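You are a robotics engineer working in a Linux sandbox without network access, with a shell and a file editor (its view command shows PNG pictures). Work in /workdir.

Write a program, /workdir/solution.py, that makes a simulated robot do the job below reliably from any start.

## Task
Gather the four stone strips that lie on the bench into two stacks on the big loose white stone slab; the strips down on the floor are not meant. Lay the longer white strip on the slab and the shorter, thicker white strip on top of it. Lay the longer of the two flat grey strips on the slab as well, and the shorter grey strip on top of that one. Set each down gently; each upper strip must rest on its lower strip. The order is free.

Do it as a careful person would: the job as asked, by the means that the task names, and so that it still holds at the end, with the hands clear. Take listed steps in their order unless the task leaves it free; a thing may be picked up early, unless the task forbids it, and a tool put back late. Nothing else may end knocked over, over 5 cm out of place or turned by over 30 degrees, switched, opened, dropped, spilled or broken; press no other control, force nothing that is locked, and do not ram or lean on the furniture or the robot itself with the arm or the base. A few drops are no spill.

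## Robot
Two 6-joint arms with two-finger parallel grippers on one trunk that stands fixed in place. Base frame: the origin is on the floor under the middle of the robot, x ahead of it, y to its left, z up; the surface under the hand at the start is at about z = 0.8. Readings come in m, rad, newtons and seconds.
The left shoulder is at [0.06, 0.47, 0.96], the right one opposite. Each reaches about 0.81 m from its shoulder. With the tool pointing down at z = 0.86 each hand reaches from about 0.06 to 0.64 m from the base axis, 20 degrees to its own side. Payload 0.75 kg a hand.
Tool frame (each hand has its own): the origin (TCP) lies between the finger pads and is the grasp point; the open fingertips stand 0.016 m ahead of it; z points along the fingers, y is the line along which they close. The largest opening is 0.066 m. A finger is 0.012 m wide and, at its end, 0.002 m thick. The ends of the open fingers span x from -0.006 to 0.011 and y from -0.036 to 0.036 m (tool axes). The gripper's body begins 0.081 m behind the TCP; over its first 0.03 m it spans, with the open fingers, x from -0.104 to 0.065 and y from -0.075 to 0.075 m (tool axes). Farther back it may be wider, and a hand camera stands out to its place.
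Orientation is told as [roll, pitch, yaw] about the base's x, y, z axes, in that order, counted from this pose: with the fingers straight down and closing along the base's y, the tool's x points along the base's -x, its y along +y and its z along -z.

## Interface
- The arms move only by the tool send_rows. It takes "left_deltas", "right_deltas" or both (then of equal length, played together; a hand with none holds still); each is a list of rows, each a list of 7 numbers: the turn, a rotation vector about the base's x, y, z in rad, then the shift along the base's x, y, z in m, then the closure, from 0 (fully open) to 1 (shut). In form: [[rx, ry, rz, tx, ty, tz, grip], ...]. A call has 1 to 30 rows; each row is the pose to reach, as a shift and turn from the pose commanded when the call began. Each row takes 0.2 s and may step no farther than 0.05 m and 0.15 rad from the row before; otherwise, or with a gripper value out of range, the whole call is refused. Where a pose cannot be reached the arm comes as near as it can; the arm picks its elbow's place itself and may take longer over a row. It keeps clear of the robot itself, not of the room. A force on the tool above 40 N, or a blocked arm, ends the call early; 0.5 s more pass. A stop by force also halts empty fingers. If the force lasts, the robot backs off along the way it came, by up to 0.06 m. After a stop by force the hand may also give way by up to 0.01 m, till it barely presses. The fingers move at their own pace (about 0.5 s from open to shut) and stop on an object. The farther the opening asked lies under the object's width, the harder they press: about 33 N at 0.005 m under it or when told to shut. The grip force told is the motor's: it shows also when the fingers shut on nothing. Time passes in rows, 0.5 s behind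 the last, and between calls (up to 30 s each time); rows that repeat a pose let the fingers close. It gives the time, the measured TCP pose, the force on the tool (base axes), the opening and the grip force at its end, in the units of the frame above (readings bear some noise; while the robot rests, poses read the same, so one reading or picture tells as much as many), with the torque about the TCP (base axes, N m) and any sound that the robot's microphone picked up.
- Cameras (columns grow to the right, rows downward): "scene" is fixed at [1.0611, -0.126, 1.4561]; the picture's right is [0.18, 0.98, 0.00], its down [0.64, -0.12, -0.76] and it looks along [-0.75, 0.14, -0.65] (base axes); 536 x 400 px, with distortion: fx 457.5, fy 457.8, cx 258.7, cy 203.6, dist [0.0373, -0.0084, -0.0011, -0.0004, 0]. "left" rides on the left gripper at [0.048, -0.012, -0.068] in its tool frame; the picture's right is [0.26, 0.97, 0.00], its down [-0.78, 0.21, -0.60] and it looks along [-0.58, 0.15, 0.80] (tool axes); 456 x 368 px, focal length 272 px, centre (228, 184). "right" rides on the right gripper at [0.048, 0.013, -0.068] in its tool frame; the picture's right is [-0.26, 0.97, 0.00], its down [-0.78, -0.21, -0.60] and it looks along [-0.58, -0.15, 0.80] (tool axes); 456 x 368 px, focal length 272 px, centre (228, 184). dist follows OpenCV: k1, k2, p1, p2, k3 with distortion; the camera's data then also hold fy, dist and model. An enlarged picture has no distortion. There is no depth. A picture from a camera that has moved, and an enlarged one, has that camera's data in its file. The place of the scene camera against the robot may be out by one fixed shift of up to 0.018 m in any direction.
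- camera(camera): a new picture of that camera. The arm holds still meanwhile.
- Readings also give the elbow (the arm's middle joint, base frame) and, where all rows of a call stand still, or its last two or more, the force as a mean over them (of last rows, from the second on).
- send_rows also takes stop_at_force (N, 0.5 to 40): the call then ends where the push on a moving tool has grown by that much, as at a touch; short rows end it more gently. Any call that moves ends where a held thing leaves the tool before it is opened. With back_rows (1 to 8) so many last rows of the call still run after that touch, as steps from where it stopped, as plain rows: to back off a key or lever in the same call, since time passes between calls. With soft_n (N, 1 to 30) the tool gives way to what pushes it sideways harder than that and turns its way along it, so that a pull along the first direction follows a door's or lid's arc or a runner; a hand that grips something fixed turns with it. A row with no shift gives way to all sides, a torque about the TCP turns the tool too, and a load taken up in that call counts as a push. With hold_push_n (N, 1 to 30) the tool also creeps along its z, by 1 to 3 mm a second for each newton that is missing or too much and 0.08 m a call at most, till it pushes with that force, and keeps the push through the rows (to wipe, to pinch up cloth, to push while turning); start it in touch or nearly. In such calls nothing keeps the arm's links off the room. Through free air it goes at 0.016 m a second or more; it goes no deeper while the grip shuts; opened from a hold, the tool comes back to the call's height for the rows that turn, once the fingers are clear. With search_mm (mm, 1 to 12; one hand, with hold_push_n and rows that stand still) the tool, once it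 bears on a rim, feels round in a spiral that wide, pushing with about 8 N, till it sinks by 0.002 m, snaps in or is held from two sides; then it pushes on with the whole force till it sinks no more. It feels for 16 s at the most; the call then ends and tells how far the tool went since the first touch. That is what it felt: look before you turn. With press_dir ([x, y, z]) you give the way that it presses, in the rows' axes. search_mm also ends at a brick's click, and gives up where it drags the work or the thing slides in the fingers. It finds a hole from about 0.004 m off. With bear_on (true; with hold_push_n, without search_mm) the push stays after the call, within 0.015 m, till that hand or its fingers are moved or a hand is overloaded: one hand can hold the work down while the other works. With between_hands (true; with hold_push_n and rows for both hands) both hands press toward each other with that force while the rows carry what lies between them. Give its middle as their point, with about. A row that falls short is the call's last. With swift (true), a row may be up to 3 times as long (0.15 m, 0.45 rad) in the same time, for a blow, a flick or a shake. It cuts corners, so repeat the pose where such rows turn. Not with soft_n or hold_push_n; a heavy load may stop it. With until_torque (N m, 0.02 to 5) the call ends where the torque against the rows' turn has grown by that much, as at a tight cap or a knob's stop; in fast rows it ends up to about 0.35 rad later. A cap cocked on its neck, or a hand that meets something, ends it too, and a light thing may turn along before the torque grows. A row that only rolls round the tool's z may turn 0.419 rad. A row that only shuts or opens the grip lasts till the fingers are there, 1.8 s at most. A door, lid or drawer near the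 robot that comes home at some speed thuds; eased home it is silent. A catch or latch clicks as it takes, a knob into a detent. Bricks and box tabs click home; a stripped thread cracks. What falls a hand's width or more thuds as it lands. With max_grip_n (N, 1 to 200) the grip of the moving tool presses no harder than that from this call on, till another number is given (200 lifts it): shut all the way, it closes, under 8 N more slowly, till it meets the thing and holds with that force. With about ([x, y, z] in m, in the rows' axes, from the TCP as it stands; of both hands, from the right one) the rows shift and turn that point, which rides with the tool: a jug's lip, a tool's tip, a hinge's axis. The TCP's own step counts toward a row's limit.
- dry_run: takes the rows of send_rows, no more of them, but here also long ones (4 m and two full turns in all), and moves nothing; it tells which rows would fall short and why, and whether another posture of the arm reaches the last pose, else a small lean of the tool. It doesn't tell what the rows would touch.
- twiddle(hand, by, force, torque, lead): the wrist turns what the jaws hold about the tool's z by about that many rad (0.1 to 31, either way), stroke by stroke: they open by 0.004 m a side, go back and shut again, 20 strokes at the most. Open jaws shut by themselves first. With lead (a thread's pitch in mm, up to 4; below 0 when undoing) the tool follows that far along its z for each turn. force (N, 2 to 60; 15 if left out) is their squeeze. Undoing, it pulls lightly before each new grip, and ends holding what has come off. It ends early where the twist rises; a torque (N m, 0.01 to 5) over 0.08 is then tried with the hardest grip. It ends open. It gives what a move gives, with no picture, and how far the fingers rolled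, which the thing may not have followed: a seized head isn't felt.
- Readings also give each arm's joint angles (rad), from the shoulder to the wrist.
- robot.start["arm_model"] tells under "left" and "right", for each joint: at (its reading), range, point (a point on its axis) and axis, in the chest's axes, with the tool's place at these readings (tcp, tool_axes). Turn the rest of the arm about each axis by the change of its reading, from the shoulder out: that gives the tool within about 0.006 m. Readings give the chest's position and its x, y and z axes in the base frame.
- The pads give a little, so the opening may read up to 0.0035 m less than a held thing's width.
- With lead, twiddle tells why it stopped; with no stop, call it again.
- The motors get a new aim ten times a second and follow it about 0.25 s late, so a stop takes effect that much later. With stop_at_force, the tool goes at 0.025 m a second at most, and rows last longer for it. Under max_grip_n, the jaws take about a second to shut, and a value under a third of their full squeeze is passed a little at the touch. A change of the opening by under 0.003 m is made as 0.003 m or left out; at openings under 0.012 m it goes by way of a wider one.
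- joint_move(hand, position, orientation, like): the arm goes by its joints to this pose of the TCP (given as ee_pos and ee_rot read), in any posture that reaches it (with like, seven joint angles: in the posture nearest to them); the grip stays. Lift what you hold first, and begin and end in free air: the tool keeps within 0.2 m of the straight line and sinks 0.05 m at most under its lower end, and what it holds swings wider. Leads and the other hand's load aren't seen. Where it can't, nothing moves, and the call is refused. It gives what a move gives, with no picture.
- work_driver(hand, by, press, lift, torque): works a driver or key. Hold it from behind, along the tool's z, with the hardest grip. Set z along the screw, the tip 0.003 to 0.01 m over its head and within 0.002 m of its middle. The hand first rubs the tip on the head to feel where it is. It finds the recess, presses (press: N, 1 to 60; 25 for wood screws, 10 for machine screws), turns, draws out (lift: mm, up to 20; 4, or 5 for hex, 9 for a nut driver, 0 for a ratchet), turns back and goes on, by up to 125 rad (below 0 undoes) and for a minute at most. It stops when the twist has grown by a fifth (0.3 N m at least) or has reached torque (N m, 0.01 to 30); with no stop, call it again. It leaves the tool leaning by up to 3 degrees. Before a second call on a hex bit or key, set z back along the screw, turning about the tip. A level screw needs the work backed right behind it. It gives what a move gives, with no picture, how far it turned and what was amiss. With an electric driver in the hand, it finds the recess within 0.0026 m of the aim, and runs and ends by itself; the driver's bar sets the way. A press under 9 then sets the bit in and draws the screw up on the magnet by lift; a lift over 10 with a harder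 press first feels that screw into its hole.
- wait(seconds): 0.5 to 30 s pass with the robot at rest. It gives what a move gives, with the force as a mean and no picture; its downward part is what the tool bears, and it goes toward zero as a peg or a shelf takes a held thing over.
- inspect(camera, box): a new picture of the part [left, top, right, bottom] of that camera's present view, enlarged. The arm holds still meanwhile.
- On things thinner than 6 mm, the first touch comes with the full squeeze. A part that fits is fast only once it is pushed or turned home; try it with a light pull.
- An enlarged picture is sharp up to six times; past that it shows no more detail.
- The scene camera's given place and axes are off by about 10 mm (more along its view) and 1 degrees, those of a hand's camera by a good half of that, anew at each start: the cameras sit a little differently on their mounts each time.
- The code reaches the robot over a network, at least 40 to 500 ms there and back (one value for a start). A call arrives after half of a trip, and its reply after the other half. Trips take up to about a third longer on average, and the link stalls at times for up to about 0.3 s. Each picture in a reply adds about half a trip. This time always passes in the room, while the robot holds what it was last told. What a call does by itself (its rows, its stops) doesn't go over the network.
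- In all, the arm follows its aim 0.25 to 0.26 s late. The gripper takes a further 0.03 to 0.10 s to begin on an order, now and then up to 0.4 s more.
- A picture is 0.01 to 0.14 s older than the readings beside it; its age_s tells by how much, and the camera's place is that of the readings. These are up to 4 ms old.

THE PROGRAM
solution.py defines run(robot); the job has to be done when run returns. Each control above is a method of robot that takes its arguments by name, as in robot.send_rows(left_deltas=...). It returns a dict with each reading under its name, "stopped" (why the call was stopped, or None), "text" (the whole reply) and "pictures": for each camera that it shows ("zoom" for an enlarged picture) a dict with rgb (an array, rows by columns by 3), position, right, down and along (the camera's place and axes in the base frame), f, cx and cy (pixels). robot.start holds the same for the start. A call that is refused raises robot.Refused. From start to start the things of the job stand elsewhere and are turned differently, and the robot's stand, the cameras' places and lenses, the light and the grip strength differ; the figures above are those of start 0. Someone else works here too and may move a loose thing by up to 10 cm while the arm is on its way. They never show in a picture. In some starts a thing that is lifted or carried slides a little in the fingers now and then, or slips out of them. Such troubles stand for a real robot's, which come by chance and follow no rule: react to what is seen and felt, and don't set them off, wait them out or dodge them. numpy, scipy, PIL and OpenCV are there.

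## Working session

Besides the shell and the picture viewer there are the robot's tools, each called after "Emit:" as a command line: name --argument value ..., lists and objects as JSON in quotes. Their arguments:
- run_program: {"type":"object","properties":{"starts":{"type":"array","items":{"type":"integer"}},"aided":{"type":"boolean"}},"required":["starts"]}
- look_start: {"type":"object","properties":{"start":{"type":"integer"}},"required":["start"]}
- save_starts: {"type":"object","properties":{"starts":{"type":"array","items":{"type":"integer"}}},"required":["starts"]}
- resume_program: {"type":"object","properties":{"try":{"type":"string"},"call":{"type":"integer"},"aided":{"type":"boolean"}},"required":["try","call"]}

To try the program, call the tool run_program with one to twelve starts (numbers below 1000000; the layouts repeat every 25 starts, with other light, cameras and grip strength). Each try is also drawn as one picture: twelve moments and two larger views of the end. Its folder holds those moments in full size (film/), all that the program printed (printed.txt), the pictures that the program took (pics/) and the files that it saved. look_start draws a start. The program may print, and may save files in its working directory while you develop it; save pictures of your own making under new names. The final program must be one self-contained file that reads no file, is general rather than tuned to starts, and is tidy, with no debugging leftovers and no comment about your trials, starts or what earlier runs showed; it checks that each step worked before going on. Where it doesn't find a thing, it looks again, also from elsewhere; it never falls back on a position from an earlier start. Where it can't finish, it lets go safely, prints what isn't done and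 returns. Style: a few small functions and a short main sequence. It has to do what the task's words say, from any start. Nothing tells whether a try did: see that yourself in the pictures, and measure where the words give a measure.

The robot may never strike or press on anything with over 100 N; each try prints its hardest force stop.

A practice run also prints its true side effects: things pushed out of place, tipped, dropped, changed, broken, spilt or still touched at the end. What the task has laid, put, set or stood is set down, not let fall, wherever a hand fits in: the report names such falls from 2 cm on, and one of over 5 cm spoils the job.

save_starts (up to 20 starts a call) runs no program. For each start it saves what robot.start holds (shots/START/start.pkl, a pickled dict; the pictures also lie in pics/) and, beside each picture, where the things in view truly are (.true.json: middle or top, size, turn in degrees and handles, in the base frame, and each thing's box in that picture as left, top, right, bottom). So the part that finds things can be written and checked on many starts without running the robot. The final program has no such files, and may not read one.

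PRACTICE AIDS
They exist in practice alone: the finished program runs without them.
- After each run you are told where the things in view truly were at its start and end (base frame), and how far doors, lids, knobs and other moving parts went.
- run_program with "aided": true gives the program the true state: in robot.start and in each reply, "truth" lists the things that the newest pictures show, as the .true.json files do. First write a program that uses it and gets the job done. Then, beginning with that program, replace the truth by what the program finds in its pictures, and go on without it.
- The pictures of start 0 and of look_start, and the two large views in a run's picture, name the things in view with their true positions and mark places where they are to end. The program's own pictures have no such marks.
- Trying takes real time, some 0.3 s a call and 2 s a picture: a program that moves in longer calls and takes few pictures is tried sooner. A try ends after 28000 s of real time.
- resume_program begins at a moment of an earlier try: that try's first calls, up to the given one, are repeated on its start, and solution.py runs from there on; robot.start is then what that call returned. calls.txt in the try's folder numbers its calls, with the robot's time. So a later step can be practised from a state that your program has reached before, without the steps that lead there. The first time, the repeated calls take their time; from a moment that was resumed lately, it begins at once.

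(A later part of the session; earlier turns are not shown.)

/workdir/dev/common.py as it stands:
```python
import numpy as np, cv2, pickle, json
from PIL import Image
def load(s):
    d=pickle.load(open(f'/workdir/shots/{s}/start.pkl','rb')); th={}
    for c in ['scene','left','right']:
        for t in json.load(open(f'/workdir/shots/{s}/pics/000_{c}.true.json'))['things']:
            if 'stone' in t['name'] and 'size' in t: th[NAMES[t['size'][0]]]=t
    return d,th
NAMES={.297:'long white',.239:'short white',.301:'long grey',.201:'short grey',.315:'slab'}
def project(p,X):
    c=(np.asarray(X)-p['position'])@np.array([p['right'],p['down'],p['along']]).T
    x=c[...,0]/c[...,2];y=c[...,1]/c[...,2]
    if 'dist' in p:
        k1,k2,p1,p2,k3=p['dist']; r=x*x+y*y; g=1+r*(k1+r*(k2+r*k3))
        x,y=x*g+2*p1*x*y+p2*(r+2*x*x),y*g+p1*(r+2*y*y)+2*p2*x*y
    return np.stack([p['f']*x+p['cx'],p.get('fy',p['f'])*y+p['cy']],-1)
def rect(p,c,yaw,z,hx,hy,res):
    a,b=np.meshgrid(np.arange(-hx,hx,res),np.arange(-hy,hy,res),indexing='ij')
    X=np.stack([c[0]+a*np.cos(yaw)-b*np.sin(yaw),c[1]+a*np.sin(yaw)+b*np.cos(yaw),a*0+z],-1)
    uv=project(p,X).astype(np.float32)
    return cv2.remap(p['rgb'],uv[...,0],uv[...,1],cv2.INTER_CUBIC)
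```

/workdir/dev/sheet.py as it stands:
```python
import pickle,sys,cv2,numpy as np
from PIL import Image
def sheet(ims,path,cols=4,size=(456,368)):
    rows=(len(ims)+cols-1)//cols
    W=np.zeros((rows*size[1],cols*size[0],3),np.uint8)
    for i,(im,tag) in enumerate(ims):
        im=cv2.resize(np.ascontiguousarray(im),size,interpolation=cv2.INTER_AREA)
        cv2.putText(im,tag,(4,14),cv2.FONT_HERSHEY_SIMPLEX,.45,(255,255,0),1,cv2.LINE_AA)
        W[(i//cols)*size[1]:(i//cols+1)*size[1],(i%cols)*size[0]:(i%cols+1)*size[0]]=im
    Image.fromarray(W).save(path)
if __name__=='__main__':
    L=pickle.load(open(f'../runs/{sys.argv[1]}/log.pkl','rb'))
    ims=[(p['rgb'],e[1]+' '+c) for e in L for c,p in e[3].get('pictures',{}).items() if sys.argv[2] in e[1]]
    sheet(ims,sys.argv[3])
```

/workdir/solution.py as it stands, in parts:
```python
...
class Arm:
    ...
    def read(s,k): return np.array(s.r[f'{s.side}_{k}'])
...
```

```bash
cd /workdir/dev && python - <<'E'
import json,numpy as np,pickle
from common import *
np.set_printoptions(linewidth=220,precision=3,suppress=True)
for s in range(20):
    d,th=load(s)
    T=json.load(open(f'/workdir/shots/{s}/pics/000_scene.true.json'))['things']
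    st=[t for t in T if 'stamp' in t['name']]
    g=th['short grey']; y=np.radians((g['yaw']+90-25)%180-90+25)
    o=''
    if st:
        dd=np.array(st[0]['centre'][:2])-g['centre'][:2]; o=f"stamp along {dd@[np.cos(y),np.sin(y)]:.3f} across {dd@[-np.sin(y),np.cos(y)]:.3f} size {st[0]['size']}"
    print(s,'slab',th['slab']['centre'][:2],'sg',g['centre'][:2],round(np.degrees(y)),o, 'hands',d['left_ee_pos'],d['right_ee_pos'])
print(d['arm_model']['left']['range'])
print([ (t['name'],t.get('centre'),t.get('size')) for t in T])
E
python sheet.py 004_start0 'done' /tmp/a.png
```

```text
0 slab [0.444, -0.022] sg [0.394, -0.345] 3 stamp along 0.048 across -0.148 size [0.062, 0.032, 0.078] hands [0.3245, 0.1423, 1.0247] [0.3241, -0.1437, 1.0515]
1 slab [0.383, 0.016] sg [0.346, -0.397] 14 stamp along 0.030 across -0.103 size [0.062, 0.032, 0.078] hands [0.3151, 0.1621, 1.0452] [0.3229, -0.145, 1.0654]
2 slab [0.401, 0.015] sg [0.537, -0.294] -20 stamp along -0.032 across -0.167 size [0.062, 0.032, 0.078] hands [0.2974, 0.7466, 1.0614] [0.3445, -0.0812, 1.0124]
3 slab [0.39, 0.0] sg [0.493, -0.312] 4 stamp along -0.055 across -0.175 size [0.062, 0.032, 0.078] hands [0.3533, 0.224, 1.0072] [0.3845, -0.1642, 0.9808]
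4 slab [0.37, -0.035] sg [0.392, -0.369] 44 stamp along -0.042 across -0.127 size [0.062, 0.032, 0.078] hands [0.3344, 0.1171, 1.0149] [0.3697, -0.1956, 1.0189]
5 slab [0.394, 0.014] sg [0.561, -0.31] -22  hands [0.3217, 0.1491, 1.0472] [0.2783, -0.0825, 1.0659]
6 slab [0.441, 0.057] sg [0.45, -0.26] 0  hands [0.3364, 0.249, 1.0492] [0.2754, -0.0909, 1.0616]
7 slab [0.356, 0.064] sg [0.361, -0.363] -60 stamp along 0.111 across 0.039 size [0.062, 0.032, 0.078] hands [0.3416, 0.2424, 1.0901] [0.3411, -0.0952, 1.0333]
8 slab [0.421, 0.04] sg [0.391, -0.343] -41  hands [0.3172, 0.7287, 1.0608] [0.2776, -0.0824, 1.0566]
9 slab [0.388, 0.038] sg [0.339, -0.259] -14 stamp along 0.164 across -0.197 size [0.062, 0.032, 0.078] hands [0.3469, 0.2348, 1.0894] [0.3394, -0.099, 1.0176]
10 slab [0.45, 0.017] sg [0.435, -0.305] -14 stamp along 0.108 across -0.164 size [0.062, 0.032, 0.078] hands [0.3151, 0.1619, 1.0629] [0.3373, -0.1066, 0.9803]
11 slab [0.404, -0.061] sg [0.331, -0.418] 73 stamp along -0.049 across -0.087 size [0.062, 0.032, 0.078] hands [0.3155, 0.1609, 1.0451] [0.3808, -0.1736, 0.981]
12 slab [0.391, -0.02] sg [0.358, -0.343] -17 stamp along 0.131 across -0.114 size [0.062, 0.032, 0.078] hands [0.3404, 0.097, 0.9796] [0.3864, -0.1589, 0.9802]
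13 slab [0.375, 0.102] sg [0.321, -0.289] 20 stamp along 0.023 across -0.169 size [0.062, 0.032, 0.078] hands [0.3071, 0.1758, 1.086] [0.3413, -0.0936, 1.0289]
14 slab [0.394, -0.061] sg [0.382, -0.426] 34 stamp along -0.007 across -0.133 size [0.062, 0.032, 0.078] hands [0.3462, 0.0765, 1.0278] [0.3716, -0.1918, 1.0093]
15 slab [0.432, 0.117] sg [0.358, -0.297] 4  hands [0.3309, 0.2563, 1.0777] [0.2806, -0.0731, 1.0675]
16 slab [0.496, 0.08] sg [0.428, -0.309] 100 stamp along -0.142 across -0.048 size [0.062, 0.032, 0.078] hands [0.3677, 0.1997, 1.0417] [0.3415, -0.0925, 0.9807]
17 slab [0.444, 0.006] sg [0.313, -0.341] 81 stamp along -0.126 across -0.159 size [0.062, 0.032, 0.078] hands [0.3057, 0.1785, 1.0725] [0.339, -0.102, 1.0128]
18 slab [0.457, 0.052] sg [0.39, -0.286] 1  hands [0.3104, 0.1725, 1.0912] [0.2768, -0.087, 1.0654]
19 slab [0.483, -0.021] sg [0.398, -0.385] -58 stamp along 0.159 across -0.038 size [0.062, 0.032, 0.078] hands [0.331, 0.1265, 1.0168] [0.3837, -0.1665, 0.9809]
[[-3.05433, 3.05433], [-1.81514, 1.22173], [0.0, 0.0], [0.03491, 3.10669], [-3.05433, 3.05433], [-1.8326, 2.19911], [-3.05433, 3.05433]]
[('stone strip', [0.483, 0.194, 0.81], [0.297, 0.034, 0.02]), ('white stone slab', [0.483, -0.021, 0.807], [0.315, 0.254, 0.015]), ('stone strip', [0.349, 0.354, 0.815], [0.239, 0.026, 0.03]), ('broken stone strip', [0.474, -0.263, 0.806], [0.301, 0.034, 0.012]), ('broken stone strip', [0.398, -0.385, 0.806], [0.201, 0.02, 0.012]), ('batch card', [0.72, -0.2, 0.801], [0.127, 0.076, 0.002]), ('spanner', [0.665, 0.1, 0.804], [0.174, 0.03, 0.009]), ('rubber stamp', [0.45, -0.54, 0.839], [0.062, 0.032, 0.078]), ('marble offcut', [0.751, -0.073, 0.805], [0.038, 0.025, 0.01]), ('bench scale tare button', [0.734, 0.045, 0.819], None), ('ink pad', [0.59,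 -0.51, 0.808], [0.11, 0.144, 0.016])]
```

View /tmp/a.png

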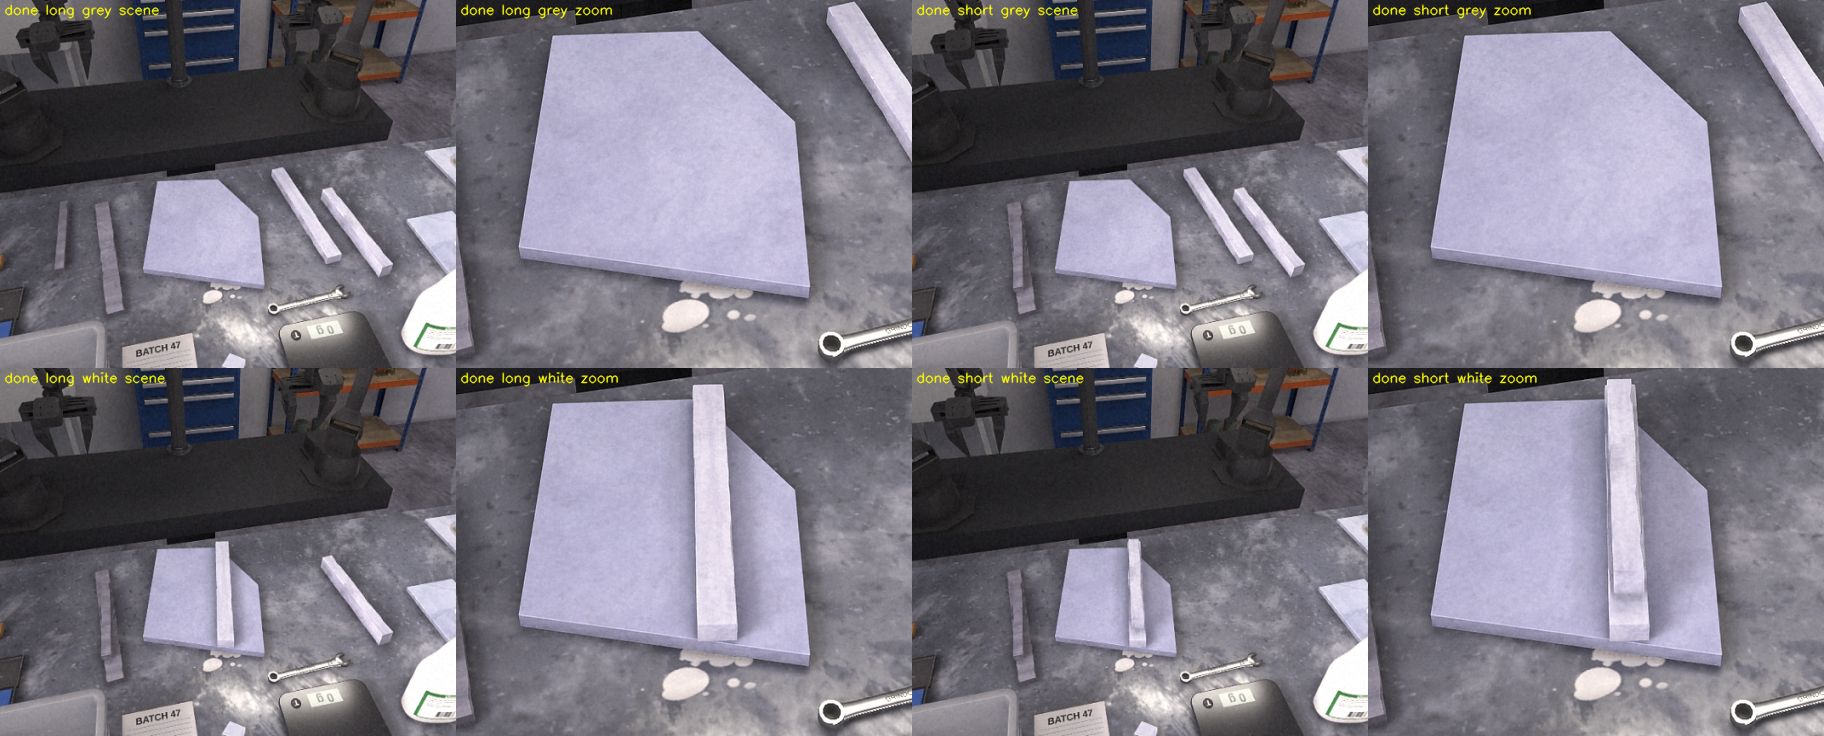

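```bash
cd /workdir/dev && cat > see.py <<'E'
from collections import namedtuple
from functools import lru_cache

import cv2
import numpy as np
from scipy.spatial.transform import Rotation as Rot

BENCH = 0.8
SLAB = "slab"
STACKS = (("long grey", "short grey"), ("long white", "short white"))
SIZE = {  # length, width, height
    SLAB: (0.315, 0.254, 0.015),
    "long grey": (0.301, 0.034, 0.012),
    "short grey": (0.201, 0.020, 0.012),
    "long white": (0.297, 0.034, 0.020),
    "short white": (0.239, 0.026, 0.030),
}
SLAB_OUTLINE = np.array([(0.156, 0.127), (-0.116, 0.127), (-0.158, -0.125), (0.024, -0.127), (0.158, -0.033)])
UP = np.array([0.0, 0.0, 1.0])
FINGERS_DOWN = np.diag([-1.0, 1.0, -1.0])
TIP = np.array([0.003, 0.0, 0.016])  # between the fingertips, in the tool frame

Place = namedtuple("Place", "foot yaw")  # middle of a thing's underside, and its direction
Sighting = namedtuple("Sighting", "place score tilt")


def heading(yaw):
    return np.stack([np.cos(yaw), np.sin(yaw), np.zeros_like(yaw)], -1)


def turn(yaw):
    return Rot.from_rotvec(np.multiply.outer(yaw, UP)).as_matrix()


def outline(name):
    return SLAB_OUTLINE if name == SLAB else np.array([(1, 1), (-1, 1), (-1, -1), (1, -1)]) * SIZE[name][:2] / 2


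def corners(name, place):
    return np.vstack([np.insert(outline(name), 2, z, 1) for z in (0, SIZE[name][2])]) @ turn(place.yaw).T + place.foot


def inset(points, name, place):
    """How far points lie inside a thing's outline; below zero outside it."""
    a = outline(name)
    edge = np.roll(a, -1, 0) - a
    inward = edge[:, ::-1] * (-1, 1) / np.linalg.norm(edge, axis=1)[:, None]
    return (((points - place.foot) @ turn(place.yaw))[..., :2] @ inward.T - (a * inward).sum(1)).min(-1)


def finger_outlines(opening, length=1.0):
    tip = np.array([(0.0074, 0.001, 0.016), (-0.0007, 0.0, 0.016)]) + (0, opening / 2, 0)
    root = tip + length * np.array([(0.0079, 0.0071, -0.03), (-0.0058, 0.0, -0.03)])
    return np.array([root[0], *tip, root[1]]) * np.array([[(1, -1, 1)], [(1, 1, 1)]])


class View:
    """A picture as log brightness, two colour ratios and a channel that marks what isn't hidden."""

    def __init__(self, picture, pivot, shift=0.0):
        self.lens = np.array([[picture["f"], 0, picture["cx"]], [0, picture["f"], picture["cy"]], [0, 0, 1]])
        self.matrix = self.lens @ [picture["right"], picture["down"], picture["along"]]
        self.eye = np.array(picture["position"]) + shift
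        self.pivot = pivot
        self.rgb = picture["rgb"]
        r, g, b = cv2.split(np.log(cv2.GaussianBlur(picture["rgb"].astype(np.float32), (0, 0), 0.8) + 10))
        self.image = cv2.merge([(r + g + b) / 3, 3 * (r - g), 3 * (b - g), np.ones_like(g)])

    def project(self, points):
        u = (points - self.eye) @ self.matrix.T
        return u[..., :2] / np.maximum(u[..., 2:], 0.005)

    def hide(self, points, margin=3):
        mask = np.zeros(self.image.shape[:2], np.uint8)
        cv2.fillConvexPoly(mask, cv2.convexHull(np.int32(self.project(points).round())), 1)
        self.image[cv2.dilate(mask, np.ones((2 * margin + 1, 2 * margin + 1))) > 0] = 0

    def sample(self, rotation, origin, points):
        """The picture at the points of a body, for each of many poses of that body."""
        maps = np.float32(self.matrix @ np.concatenate([rotation, (origin - self.eye)[..., None]], -1))
        u = maps.reshape(-1, 4) @ np.float32(np.insert(points.reshape(-1, 3), 3, 1, 1)).T
        depth = np.maximum(u[2::3], 0.005)
        values = cv2.remap(self.image, u[0::3] / depth, u[1::3] / depth, cv2.INTER_LINEAR)
        return values.reshape(len(maps), *points.shape[:-1], 4)


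@lru_cache(None)
def probes(name, gap):
    """Points just inside and outside a thing's top and bottom edges, indexed [sample, side, level, stretch]."""
    points, normals, weights = [], [], []
    for a, b in zip(outline(name), np.roll(outline(name), -1, 0)):
        length = np.linalg.norm(b - a)
        normal = np.array([b[1] - a[1], a[0] - b[0]]) / length
        count = max(1, round(length / 0.04))
        for share in np.linspace(0, 1, 4 * count + 2)[1:-1].reshape(count, 4):
            edge = a + np.outer(share, b - a) - (0.001 * normal if count > 1 and name != SLAB else 0)
            points.append([[np.insert(edge + side * normal, 2, z, 1) for side in (-gap, gap)] for z in (SIZE[name][2], 0)])
            normals.append([*normal, 0])
            weights.append(2 if count == 1 else 1)
    return np.transpose(points, (3, 2, 1, 0, 4)), np.array(normals), np.array(weights) / sum(weights)


def match(view, name, rotation, origin, gap, lighter=True):
    """How well a thing's edges show at each of many poses: about 0.5 for clear edges, below zero for none."""
    points, normals, weights = probes(name, gap)
    colour = view.sample(rotation, origin, points).mean(1)
    step = colour[:, 0] - colour[:, 1]
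    edge = np.sqrt(step[..., 0] ** 2 + step[..., 1] ** 2 + step[..., 2] ** 2)
    edge /= edge + 0.1
    if lighter:
        edge[:, 0] *= np.where(step[:, 0, :, 0] + 2.5 * step[:, 0, :, 1] > 0, 1, 0.3)
    edge = (edge - 0.35) * (colour[:, 0, ..., 3] + colour[:, 1, ..., 3] > 1.999)
    eye = np.einsum("nji,nj->ni", rotation, view.eye - origin)
    offset = (points[:, :, 0].mean((0, 1)) * normals).sum(1)
    side_seen = 0.5 * np.clip((eye @ normals.T - offset) / eye[:, 2:] * SIZE[name][2] / 0.006, 0, 1)
    score = ((1 - side_seen) * edge[:, 0] + side_seen * edge[:, 1]) @ weights
    if hasattr(view, "white"):
        seen = colour[:, 0, 0, :, 3] > 0.999
        shade = (colour[:, 0, 0, :, 0] * seen).sum(1) / np.maximum(seen.sum(1), 1) - view.white
        low, high = (-0.6, -0.17) if "grey" in name else (-0.1, 0.4)
        score -= 2 * np.abs(shade - np.clip(shade, low, high))
    return score


def climb(rate, seeds, jitter, keep, rounds=12, batch=600):
    """Improves the best seeds by ever smaller random steps; returns the survivors, best first, and their rates."""
    rng = np.random.default_rng(0)
    rates = np.concatenate([rate(part) for part in np.array_split(seeds, len(seeds) // 1500 + 1)])
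    for size in np.geomspace(1, 0.2, rounds):
        best = np.argsort(-rates)[:max(3, int(keep * size ** 1.5))]
        seeds, rates = seeds[best], rates[best]
        steps = size * rng.normal(size=(len(seeds), batch // len(seeds), seeds.shape[1]))
        tries = jitter(seeds[:, None], steps * rng.random(steps.shape[:2])[..., None])
        tried = rate(tries.reshape(-1, seeds.shape[1])).reshape(tries.shape[:2])
        for i in np.flatnonzero(tried.max(1) > rates):
            seeds[i], rates[i] = tries[i, tried[i].argmax()], tried[i].max()
    return seeds[np.argsort(-rates)], rates.max()


def locate(view, name, level, seeds, lighter=True, tilt=(0, 0), slack=(0.012, 0.02, 0.02), gaps=(0.007, 0.004), prior=None):
    """Fits a thing that lies at about this level, from seeds of x, y and yaw.

    The camera's pose is only roughly known, so the thing may seem raised, and tilted about the view's pivot."""
    def poses(x):
        lean = Rot.from_rotvec(np.insert(x[:, 4:], 2, 0, 1)).as_matrix()
        ray = np.insert(x[:, :2], 2, level, 1) - view.eye
        plane = np.array([*view.pivot[:2], level]) + x[:, 3:4] * UP - view.eye
        return lean @ turn(x[:, 2]), view.eye + ray * ((plane * lean[..., 2]).sum(1) / (ray * lean[..., 2]).sum(1))[:, None]

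    def jitter(x, step):
        step = step * (0.012, 0.005, 0.04, *slack) * np.sqrt(gap / 0.007)
        step[..., :2] = np.einsum("nij,nkj->nki", turn(x[:, 0, 2])[:, :2, :2], step[..., :2])
        return x + step

    def rate(x):
        doubt = (((x[:, 3:] - (0, *tilt)) / slack) ** 2).sum(1) + (prior(x) if prior else 0)
        return match(view, name, *poses(x), gap, lighter) - 0.006 * doubt

    x = np.c_[seeds, np.tile((0, *tilt), (len(seeds), 1))]
    for gap in gaps:
        x, score = climb(rate, x, jitter, keep=60)
    return x[0], score, poses(x[:1])


def scatter(count, low, high):
    return np.random.default_rng(0).uniform(low, high, (count, len(low)))
E
cat > t1.py <<'E'
from common import load, NAMES
from see import *
from sheet import sheet
import pickle,sys,time
np.set_printoptions(linewidth=220,precision=2,suppress=True)
def undist(p):
    K=np.array([[p['f'],0,p['cx']],[0,p['f'],p['cy']],[0,0,1]]); K0=K.copy(); K0[1,1]=p['fy']
    return dict(p,rgb=cv2.undistort(p['rgb'],K0,np.array(p['dist']),None,K))
def draw(im,view,name,R,t,col=(255,0,0)):
    poly,h=outline(name),SIZE[name][2]
    for z,c in((0,(0,200,255)),(h,col)):
        X=np.c_[poly,np.full(len(poly),z)]@R.T+t
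        Y=np.concatenate([np.linspace(a,b,20) for a,b in zip(X,np.roll(X,-1,0))]); ok=((Y-view.eye)@view.matrix.T)[:,2]>.01
        uv=view.project(Y)
        for a,b,o in zip(uv[:-1],uv[1:],ok[:-1]&ok[1:]):
            if o and np.abs(a).max()<2000 and np.abs(b).max()<2000: cv2.line(im,tuple(np.int32(a*16)),tuple(np.int32(b*16)),c,1,cv2.LINE_AA,4)
if __name__=='__main__':
  ref=pickle.load(open('scene_ref.pkl','rb')); ims=[]
  for s in map(int,sys.argv[1:]):
    d,th=load(s); v=View(undist(d['pictures']['scene']),np.array([.45,0,.8])); im=v.rgb.copy(); t0=time.time(); row=[]
    for n in [SLAB,'long white','short white','long grey','short grey']:
        if n==SLAB: seeds=scatter(30000,(.25,-.25,-np.pi),(.65,.25,np.pi)); gaps=(.015,.007,.004)
        else: seeds=scatter(80000,(.22,-.58,-np.pi/2),(.7,.62,np.pi/2)); seeds=seeds[inset(np.insert(seeds[:,:2],2,0,1),SLAB,slab)<0]; gaps=(.007,.004)
        x,sc,(R,t)=locate(v,n,BENCH,seeds,gaps=gaps); draw(im,v,n,R[0],t[0])
        P=Place(t[0],x[2])
        if n==SLAB:
            slab=P; v.white=np.median(v.sample(R,t,np.insert(outline(n)*.5,2,.015,1))[0,:,0])
        v.hide(corners(n,P),0)
        e=(x[:2]-ref[s][n][1][:2])*1e3 if n in ref[s] else 0
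        sc2=locate(v,n,BENCH,seeds,gaps=gaps)[1] if n!=SLAB else 0
        row.append(f'{n} {sc:.2f}/{sc2:.2f} {np.round(e)}')
    print(s,' | '.join(row),round(time.time()-t0,1),flush=True); ims.append((im,str(s)))
  sheet(ims,'/tmp/a.png',4,(536,400))
E
time python t1.py $(seq 0 19)
```

```text
0 slab 0.48/0.00 [11. -1.] | long white 0.47/0.32 [11. -5.] | short white 0.44/0.26 [ 9. -7.] | long grey 0.47/0.17 [11.  3.] | short grey 0.43/0.22 [11.  4.] 4.1
1 slab 0.45/0.00 [ 9. 16.] | long white 0.48/0.30 [10. 10.] | short white 0.40/0.11 [12.  6.] | long grey 0.29/0.26 [ 8. 22.] | short grey 0.27/0.27 [  36. -155.] 3.7
2 slab 0.45/0.00 [ -8. -20.] | long white 0.46/0.34 [ -7. -15.] | short white 0.45/0.10 [-10. -10.] | long grey 0.32/0.25 [ -7. -24.] | short grey 0.35/0.35 [ 160. -176.] 3.2
3 slab 0.43/0.00 [ 9. -3.] | long white 0.47/0.30 [ 7. -7.] | short white 0.46/0.25 [  6. -11.] | long grey 0.40/0.35 [ 7. -0.] | short grey 0.44/0.28 [6. 1.] 3.4
4 slab 0.47/0.00 [-1.  1.] | long white 0.48/0.32 [-2.  2.] | short white 0.45/0.10 [-2.  2.] | long grey 0.43/0.26 [-2.  0.] | short grey 0.45/0.32 [-1. -1.] 3.2
5 slab 0.47/0.00 [-1. -1.] | long white 0.48/0.31 [-1. -1.] | short white 0.40/0.08 [-1. -1.] | long grey 0.30/0.24 [-1. -1.] | short grey 0.37/0.32 [ 130. -131.] 2.9
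6 slab 0.46/0.00 [-2.  5.] | long white 0.46/0.29 [-2.  8.] | short white 0.43/0.13 [-3.  9.] | long grey 0.45/0.19 [-2.  2.] | short grey 0.44/0.29 [-2.  2.] 2.9
7 slab 0.49/0.00 [7. 2.] | long white 0.52/0.29 [ 6. -0.] | short white 0.47/0.24 [ 6. -2.] | long grey 0.33/0.21 [6. 3.] | short grey 0.34/0.28 [7. 5.] 3.5
8 slab 0.46/0.00 [-6.  4.] | long white 0.46/0.26 [-6.  7.] | short white 0.45/0.19 [-5.  8.] | long grey 0.37/0.16 [-6.  1.] | short grey 0.39/0.22 [-7. -1.] 3.4
9 slab 0.47/0.00 [-8.  1.] | long white 0.48/0.35 [-7.  4.] | short white 0.45/0.15 [-8.  6.] | long grey 0.44/0.34 [-7. -3.] | short grey 0.40/0.33 [-9. -4.] 3.6
10 slab 0.48/0.00 [2. 3.] | long white 0.50/0.17 [2. 2.] | short white 0.48/0.15 [2. 1.] | long grey 0.33/0.30 [1. 4.] | short grey 0.41/0.27 [  53. -239.] 3.1
11 slab 0.48/0.00 [-9. -5.] | long white 0.52/0.34 [-10.  -0.] | short white 0.45/0.33 [-11.   2.] | long grey 0.36/0.32 [-13. -11.] | short grey 0.34/0.32 [-11. -10.] 3.0
12 slab 0.47/0.00 [-4.  5.] | long white 0.45/0.28 [-4.  8.] | short white 0.42/0.24 [-3.  9.] | long grey 0.36/0.24 [-7.  3.] | short grey 0.45/0.25 [-5.  2.] 3.7
13 slab 0.49/0.00 [-9. -9.] | long white 0.50/0.40 [-10.  -5.] | short white 0.49/0.18 [-9. -3.] | long grey 0.32/0.30 [ -8. -14.] | short grey 0.30/0.29 [-10. -16.] 3.6
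14 slab 0.49/0.00 [3. 1.] | long white 0.50/0.34 [ 2. -1.] | short white 0.49/0.16 [ 3. -1.] | long grey 0.41/0.27 [3. 2.] | short grey 0.44/0.37 [1. 1.] 3.8
15 slab 0.44/0.00 [-6. 14.] | long white 0.42/0.24 [-7. 18.] | short white 0.36/0.16 [-6. 20.] | long grey 0.38/0.31 [-6.  8.] | short grey 0.41/0.25 [-9.  6.] 3.4
16 slab 0.49/0.00 [-2. -0.] | long white 0.50/0.36 [-2.  1.] | short white 0.46/0.16 [-3.  1.] | long grey 0.42/0.30 [-2. -1.] | short grey 0.34/0.28 [ 116. -142.] 3.5
17 slab 0.48/0.00 [-3. -8.] | long white 0.50/0.37 [-4. -5.] | short white 0.51/0.13 [-4. -2.] | long grey 0.29/0.19 [ -3. -10.] | short grey 0.37/0.37 [ -5. -14.] 3.0
18 slab 0.48/0.00 [2. 1.] | long white 0.51/0.30 [ 3. -0.] | short white 0.43/0.16 [ 3. -1.] | long grey 0.42/0.12 [3. 2.] | short grey 0.38/0.25 [3. 3.] 3.1
19 slab 0.46/0.00 [-3.  2.] | long white 0.47/0.34 [-3.  3.] | short white 0.43/0.24 [-4.  9.] | long grey 0.41/0.24 [-3.  0.] | short grey 0.38/0.29 [-6. -2.] 3.1
real	1m9.550s
user	2m14.270s
sys	0m1.159s
```

View /tmp/a.png

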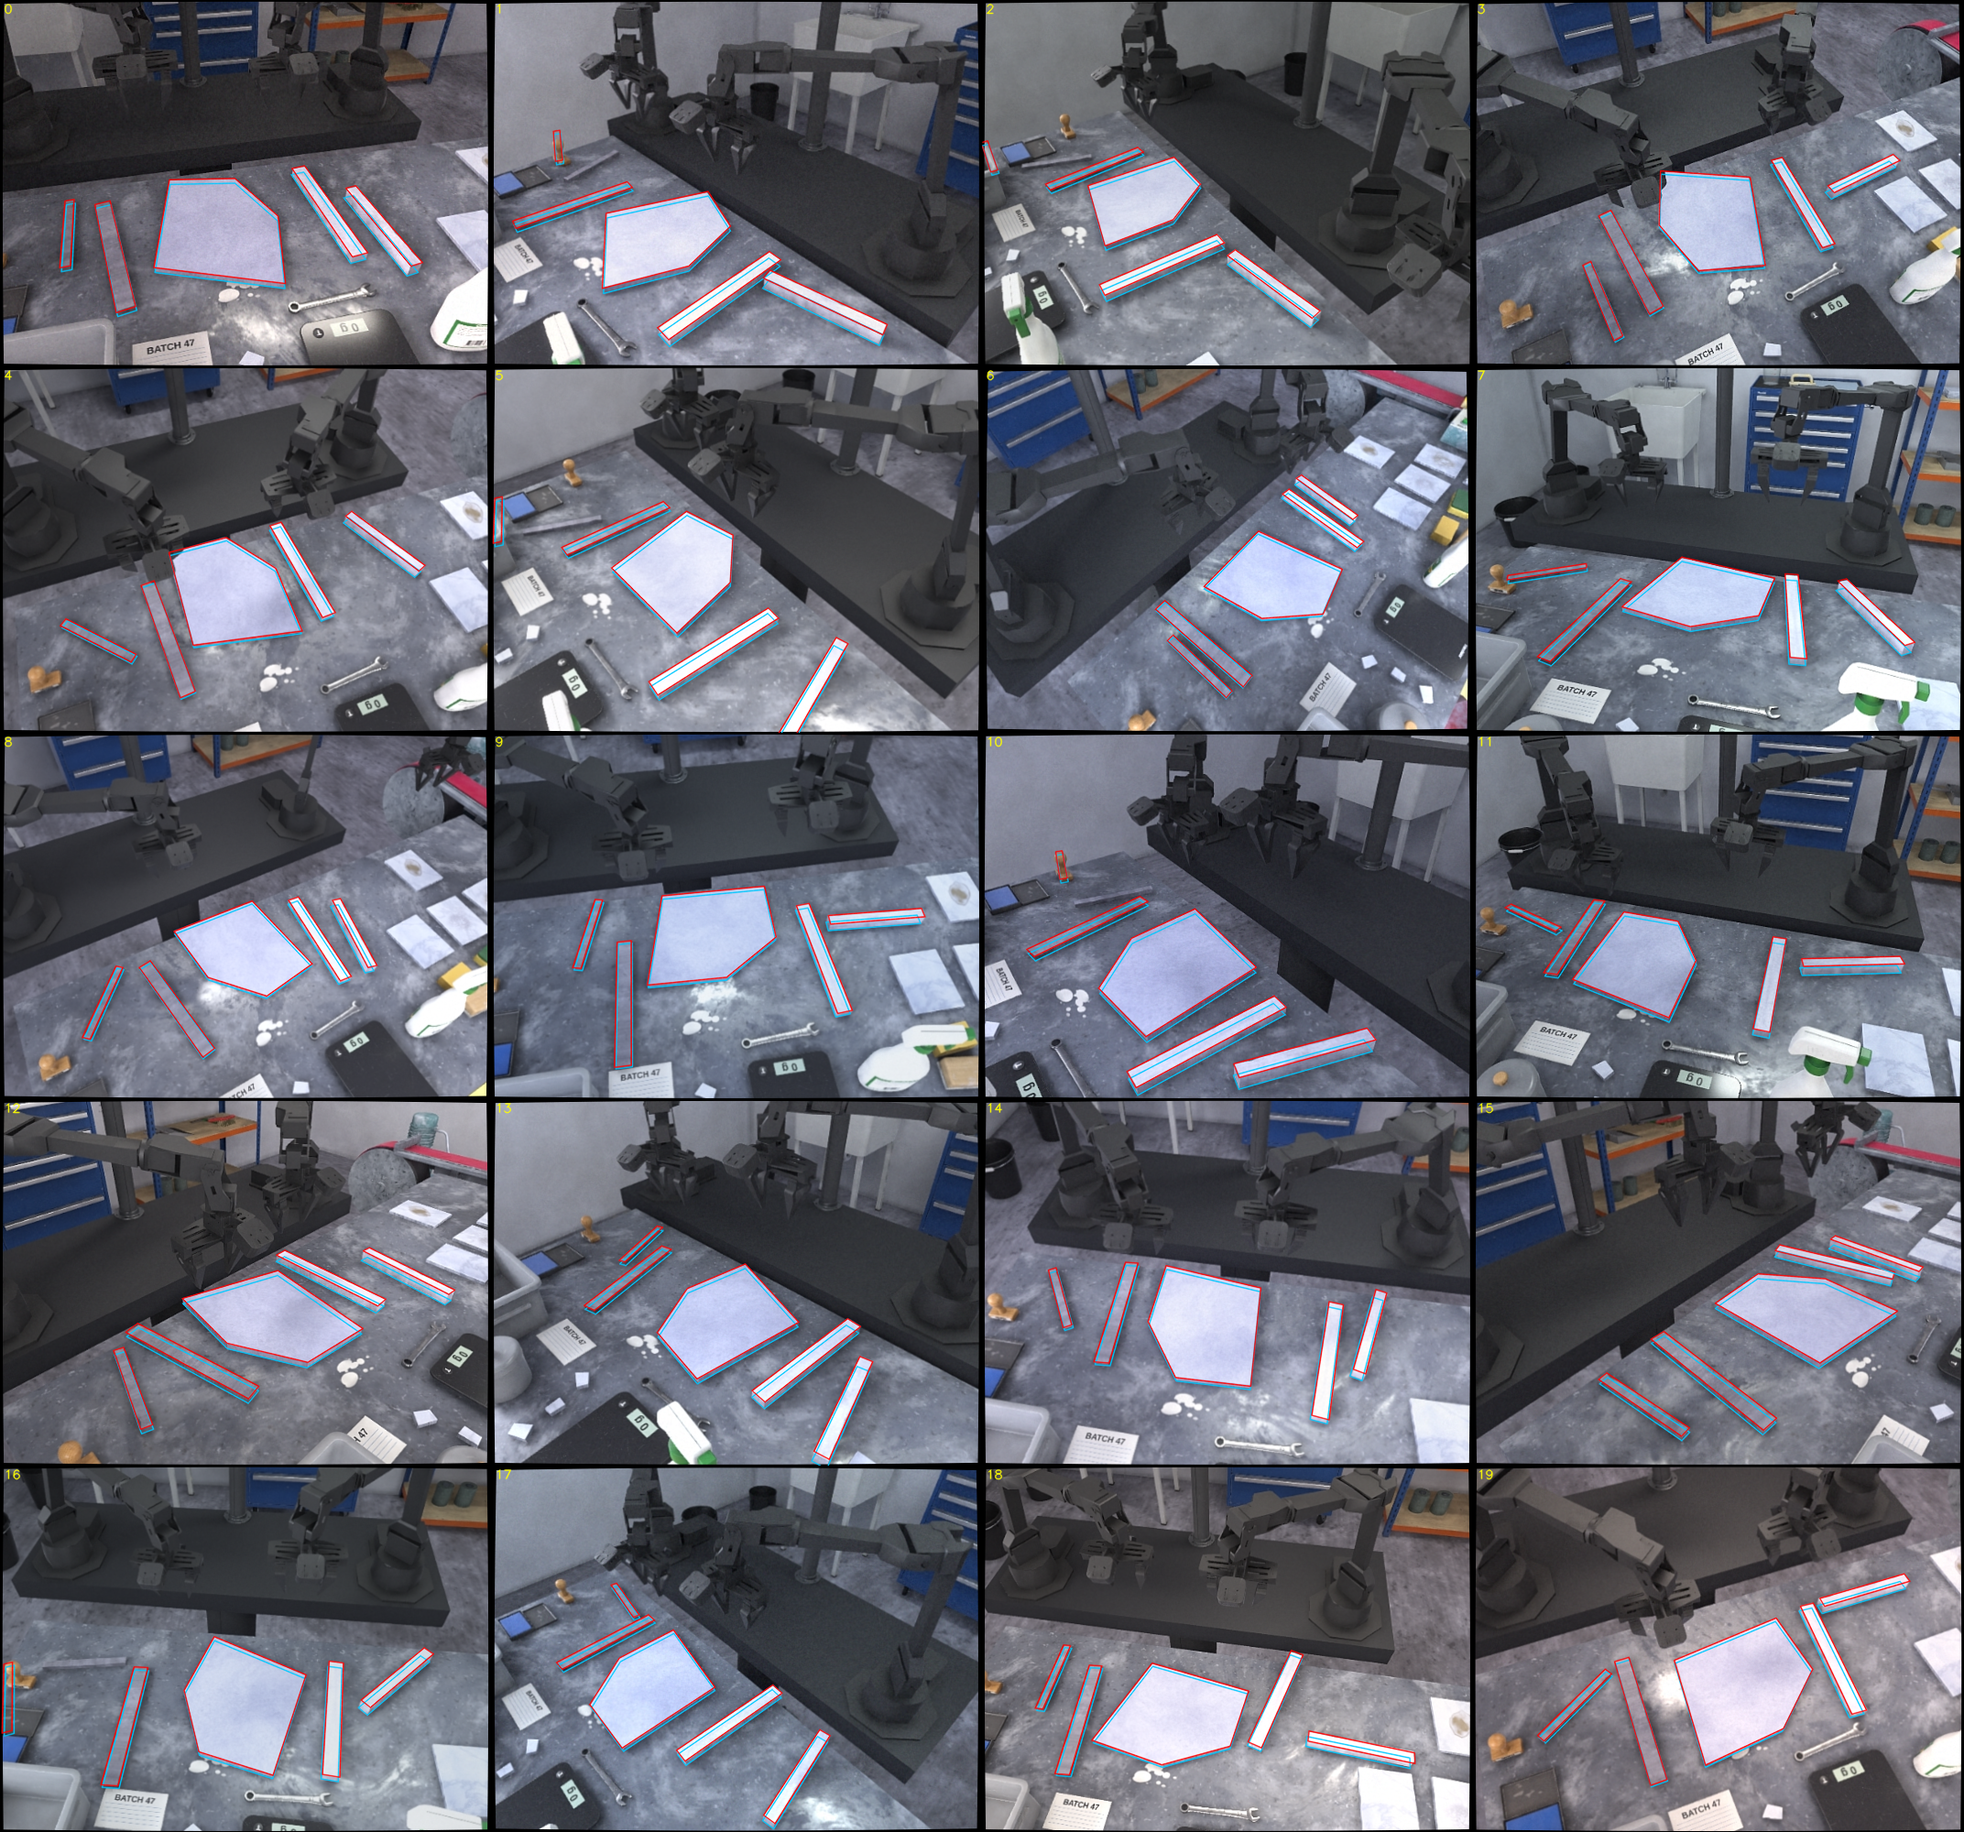

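```bash
cd /workdir/dev && python - <<'E'
s=open('see.py').read()
a=s.index('    if hasattr(view, "white"):'); b=s.index('    return score\n')
s=s[:a]+'''    if view.slab_colour is not None and name != SLAB:
        spine = np.linspace(-0.45, 0.45, 24).reshape(4, 6, 1, order="F") * (SIZE[name][0], 0, 0) + SIZE[name][2] * UP
        top = view.sample(rotation, origin, spine).mean(1)
        off = np.linalg.norm((top[..., :3] - view.slab_colour - COLOUR[name.split()[1]]) / (0.16, 0.05, 0.16), axis=2)
        score -= 0.5 * (np.clip(off - 1, 0, 1) * (top[..., 3] > 0.999)).mean(1)
'''+s[b:]
s=s.replace('        self.pivot = pivot\n','        self.pivot = pivot\n        self.slab_colour = None\n')
s=s.replace('UP = np','COLOUR = {"white": (0.1, 0.03, -0.24), "grey": (-0.36, 0.075, -0.07)}  # in View\'s channels, less the slab\'s\nUP = np',1)
open('see.py','w').write(s)
s=open('t1.py').read()
s=s.replace("v.white=np.median(v.sample(R,t,np.insert(outline(n)*.5,2,.015,1))[0,:,0])","v.slab_colour=np.median(v.sample(R,t,scatter(200,(-.1,-.08,.015),(.1,.1,.015)))[0,:,:3],0)")
s=s.replace("cv2.undistort(p['rgb'],K0,np.array(p['dist']),None,K)","cv2.remap(p['rgb'],*cv2.initUndistortRectifyMap(K0,np.array(p['dist']),None,K,(536,400),cv2.CV_32FC1),cv2.INTER_LINEAR,borderMode=cv2.BORDER_REPLICATE)")
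open('t1.py','w').write(s)
E
time python t1.py $(seq 0 19)
```

```text
0 slab 0.48/0.00 [11. -1.] | long white 0.47/0.29 [11. -5.] | short white 0.44/0.10 [ 9. -7.] | long grey 0.47/0.07 [10.  3.] | short grey 0.43/0.11 [11.  4.] 4.1
1 slab 0.45/0.00 [ 9. 16.] | long white 0.48/0.30 [ 9. 10.] | short white 0.40/0.12 [12.  6.] | long grey 0.24/0.09 [ 9. 23.] | short grey 0.12/0.11 [163. 509.] 3.5
2 slab 0.45/0.00 [ -8. -20.] | long white 0.46/0.34 [ -6. -14.] | short white 0.45/0.08 [-10. -10.] | long grey 0.32/0.09 [ -8. -24.] | short grey 0.35/0.07 [ -5. -27.] 3.4
3 slab 0.43/0.00 [ 9. -3.] | long white 0.47/0.31 [ 7. -7.] | short white 0.46/0.12 [  6. -11.] | long grey 0.40/0.09 [7. 0.] | short grey 0.34/0.09 [9. 2.] 3.9
4 slab 0.47/0.00 [-1.  1.] | long white 0.48/0.27 [-2.  2.] | short white 0.45/0.12 [-2.  2.] | long grey 0.43/0.08 [-2.  0.] | short grey 0.45/0.12 [-1. -1.] 4.0
5 slab 0.47/0.00 [-1. -1.] | long white 0.48/0.32 [-1. -1.] | short white 0.40/0.09 [0. 0.] | long grey 0.27/0.07 [ 0. -1.] | short grey 0.32/0.09 [-0. -1.] 3.8
6 slab 0.46/0.00 [-2.  5.] | long white 0.46/0.25 [-2.  8.] | short white 0.39/0.11 [-3.  8.] | long grey 0.45/0.11 [-2.  2.] | short grey 0.44/0.08 [-2.  2.] 3.6
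7 slab 0.49/0.00 [7. 2.] | long white 0.52/0.14 [ 6. -0.] | short white 0.32/0.13 [ 7. -2.] | long grey 0.33/0.08 [6. 3.] | short grey 0.34/0.11 [6. 5.] 4.2
8 slab 0.46/0.00 [-6.  4.] | long white 0.46/0.26 [-6.  7.] | short white 0.45/0.07 [-5.  8.] | long grey 0.37/0.04 [-6.  1.] | short grey 0.38/0.08 [-7. -1.] 4.4
9 slab 0.47/0.00 [-8.  1.] | long white 0.48/0.34 [-7.  5.] | short white 0.45/0.11 [-8.  6.] | long grey 0.42/0.12 [-8. -2.] | short grey 0.40/0.12 [-8. -3.] 4.4
10 slab 0.48/0.00 [2. 3.] | long white 0.50/0.30 [2. 2.] | short white 0.48/0.09 [2. 1.] | long grey 0.33/0.07 [1. 4.] | short grey 0.23/0.06 [3. 6.] 4.4
11 slab 0.48/0.00 [-9. -5.] | long white 0.52/0.29 [-10.  -0.] | short white 0.45/0.14 [-11.   2.] | long grey 0.36/0.12 [-14. -11.] | short grey 0.34/0.09 [-10. -10.] 4.4
12 slab 0.47/0.00 [-4.  5.] | long white 0.45/0.21 [-4.  8.] | short white 0.42/0.12 [-3.  9.] | long grey 0.36/0.11 [-7.  3.] | short grey 0.45/0.12 [-4.  2.] 4.4
13 slab 0.49/0.00 [-9. -9.] | long white 0.50/0.35 [-10.  -5.] | short white 0.43/0.11 [-10.  -3.] | long grey 0.32/0.06 [ -8. -14.] | short grey 0.26/0.09 [-10. -16.] 4.2
14 slab 0.49/0.00 [3. 1.] | long white 0.48/0.35 [ 2. -1.] | short white 0.43/0.09 [ 4. -1.] | long grey 0.35/0.11 [2. 2.] | short grey 0.41/0.10 [1. 1.] 3.7
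15 slab 0.44/0.00 [-6. 14.] | long white 0.42/0.20 [-7. 18.] | short white 0.36/0.08 [-6. 20.] | long grey 0.38/0.15 [-6.  8.] | short grey 0.41/0.09 [-9.  6.] 4.7
16 slab 0.49/0.00 [-2. -0.] | long white 0.50/0.39 [-2.  1.] | short white 0.46/0.11 [-3.  1.] | long grey 0.42/0.10 [-2. -1.] | short grey 0.28/0.08 [-2. -1.] 4.5
17 slab 0.48/0.00 [-3. -8.] | long white 0.50/0.36 [-4. -5.] | short white 0.48/0.10 [-5. -2.] | long grey 0.29/0.15 [ -3. -10.] | short grey 0.38/0.12 [ -5. -13.] 4.3
18 slab 0.48/0.00 [2. 1.] | long white 0.47/0.11 [2. 0.] | short white 0.27/0.12 [ 2. -1.] | long grey 0.42/0.11 [3. 2.] | short grey 0.38/0.10 [3. 3.] 4.4
19 slab 0.46/0.00 [-3.  2.] | long white 0.30/0.18 [-144.  146.] | short white 0.14/0.08 [  65. -156.] | long grey 0.41/0.15 [-3.  0.] | short grey 0.38/0.09 [-6. -2.] 4.7
real	1m26.010s
user	2m46.647s
sys	0m0.999s
```

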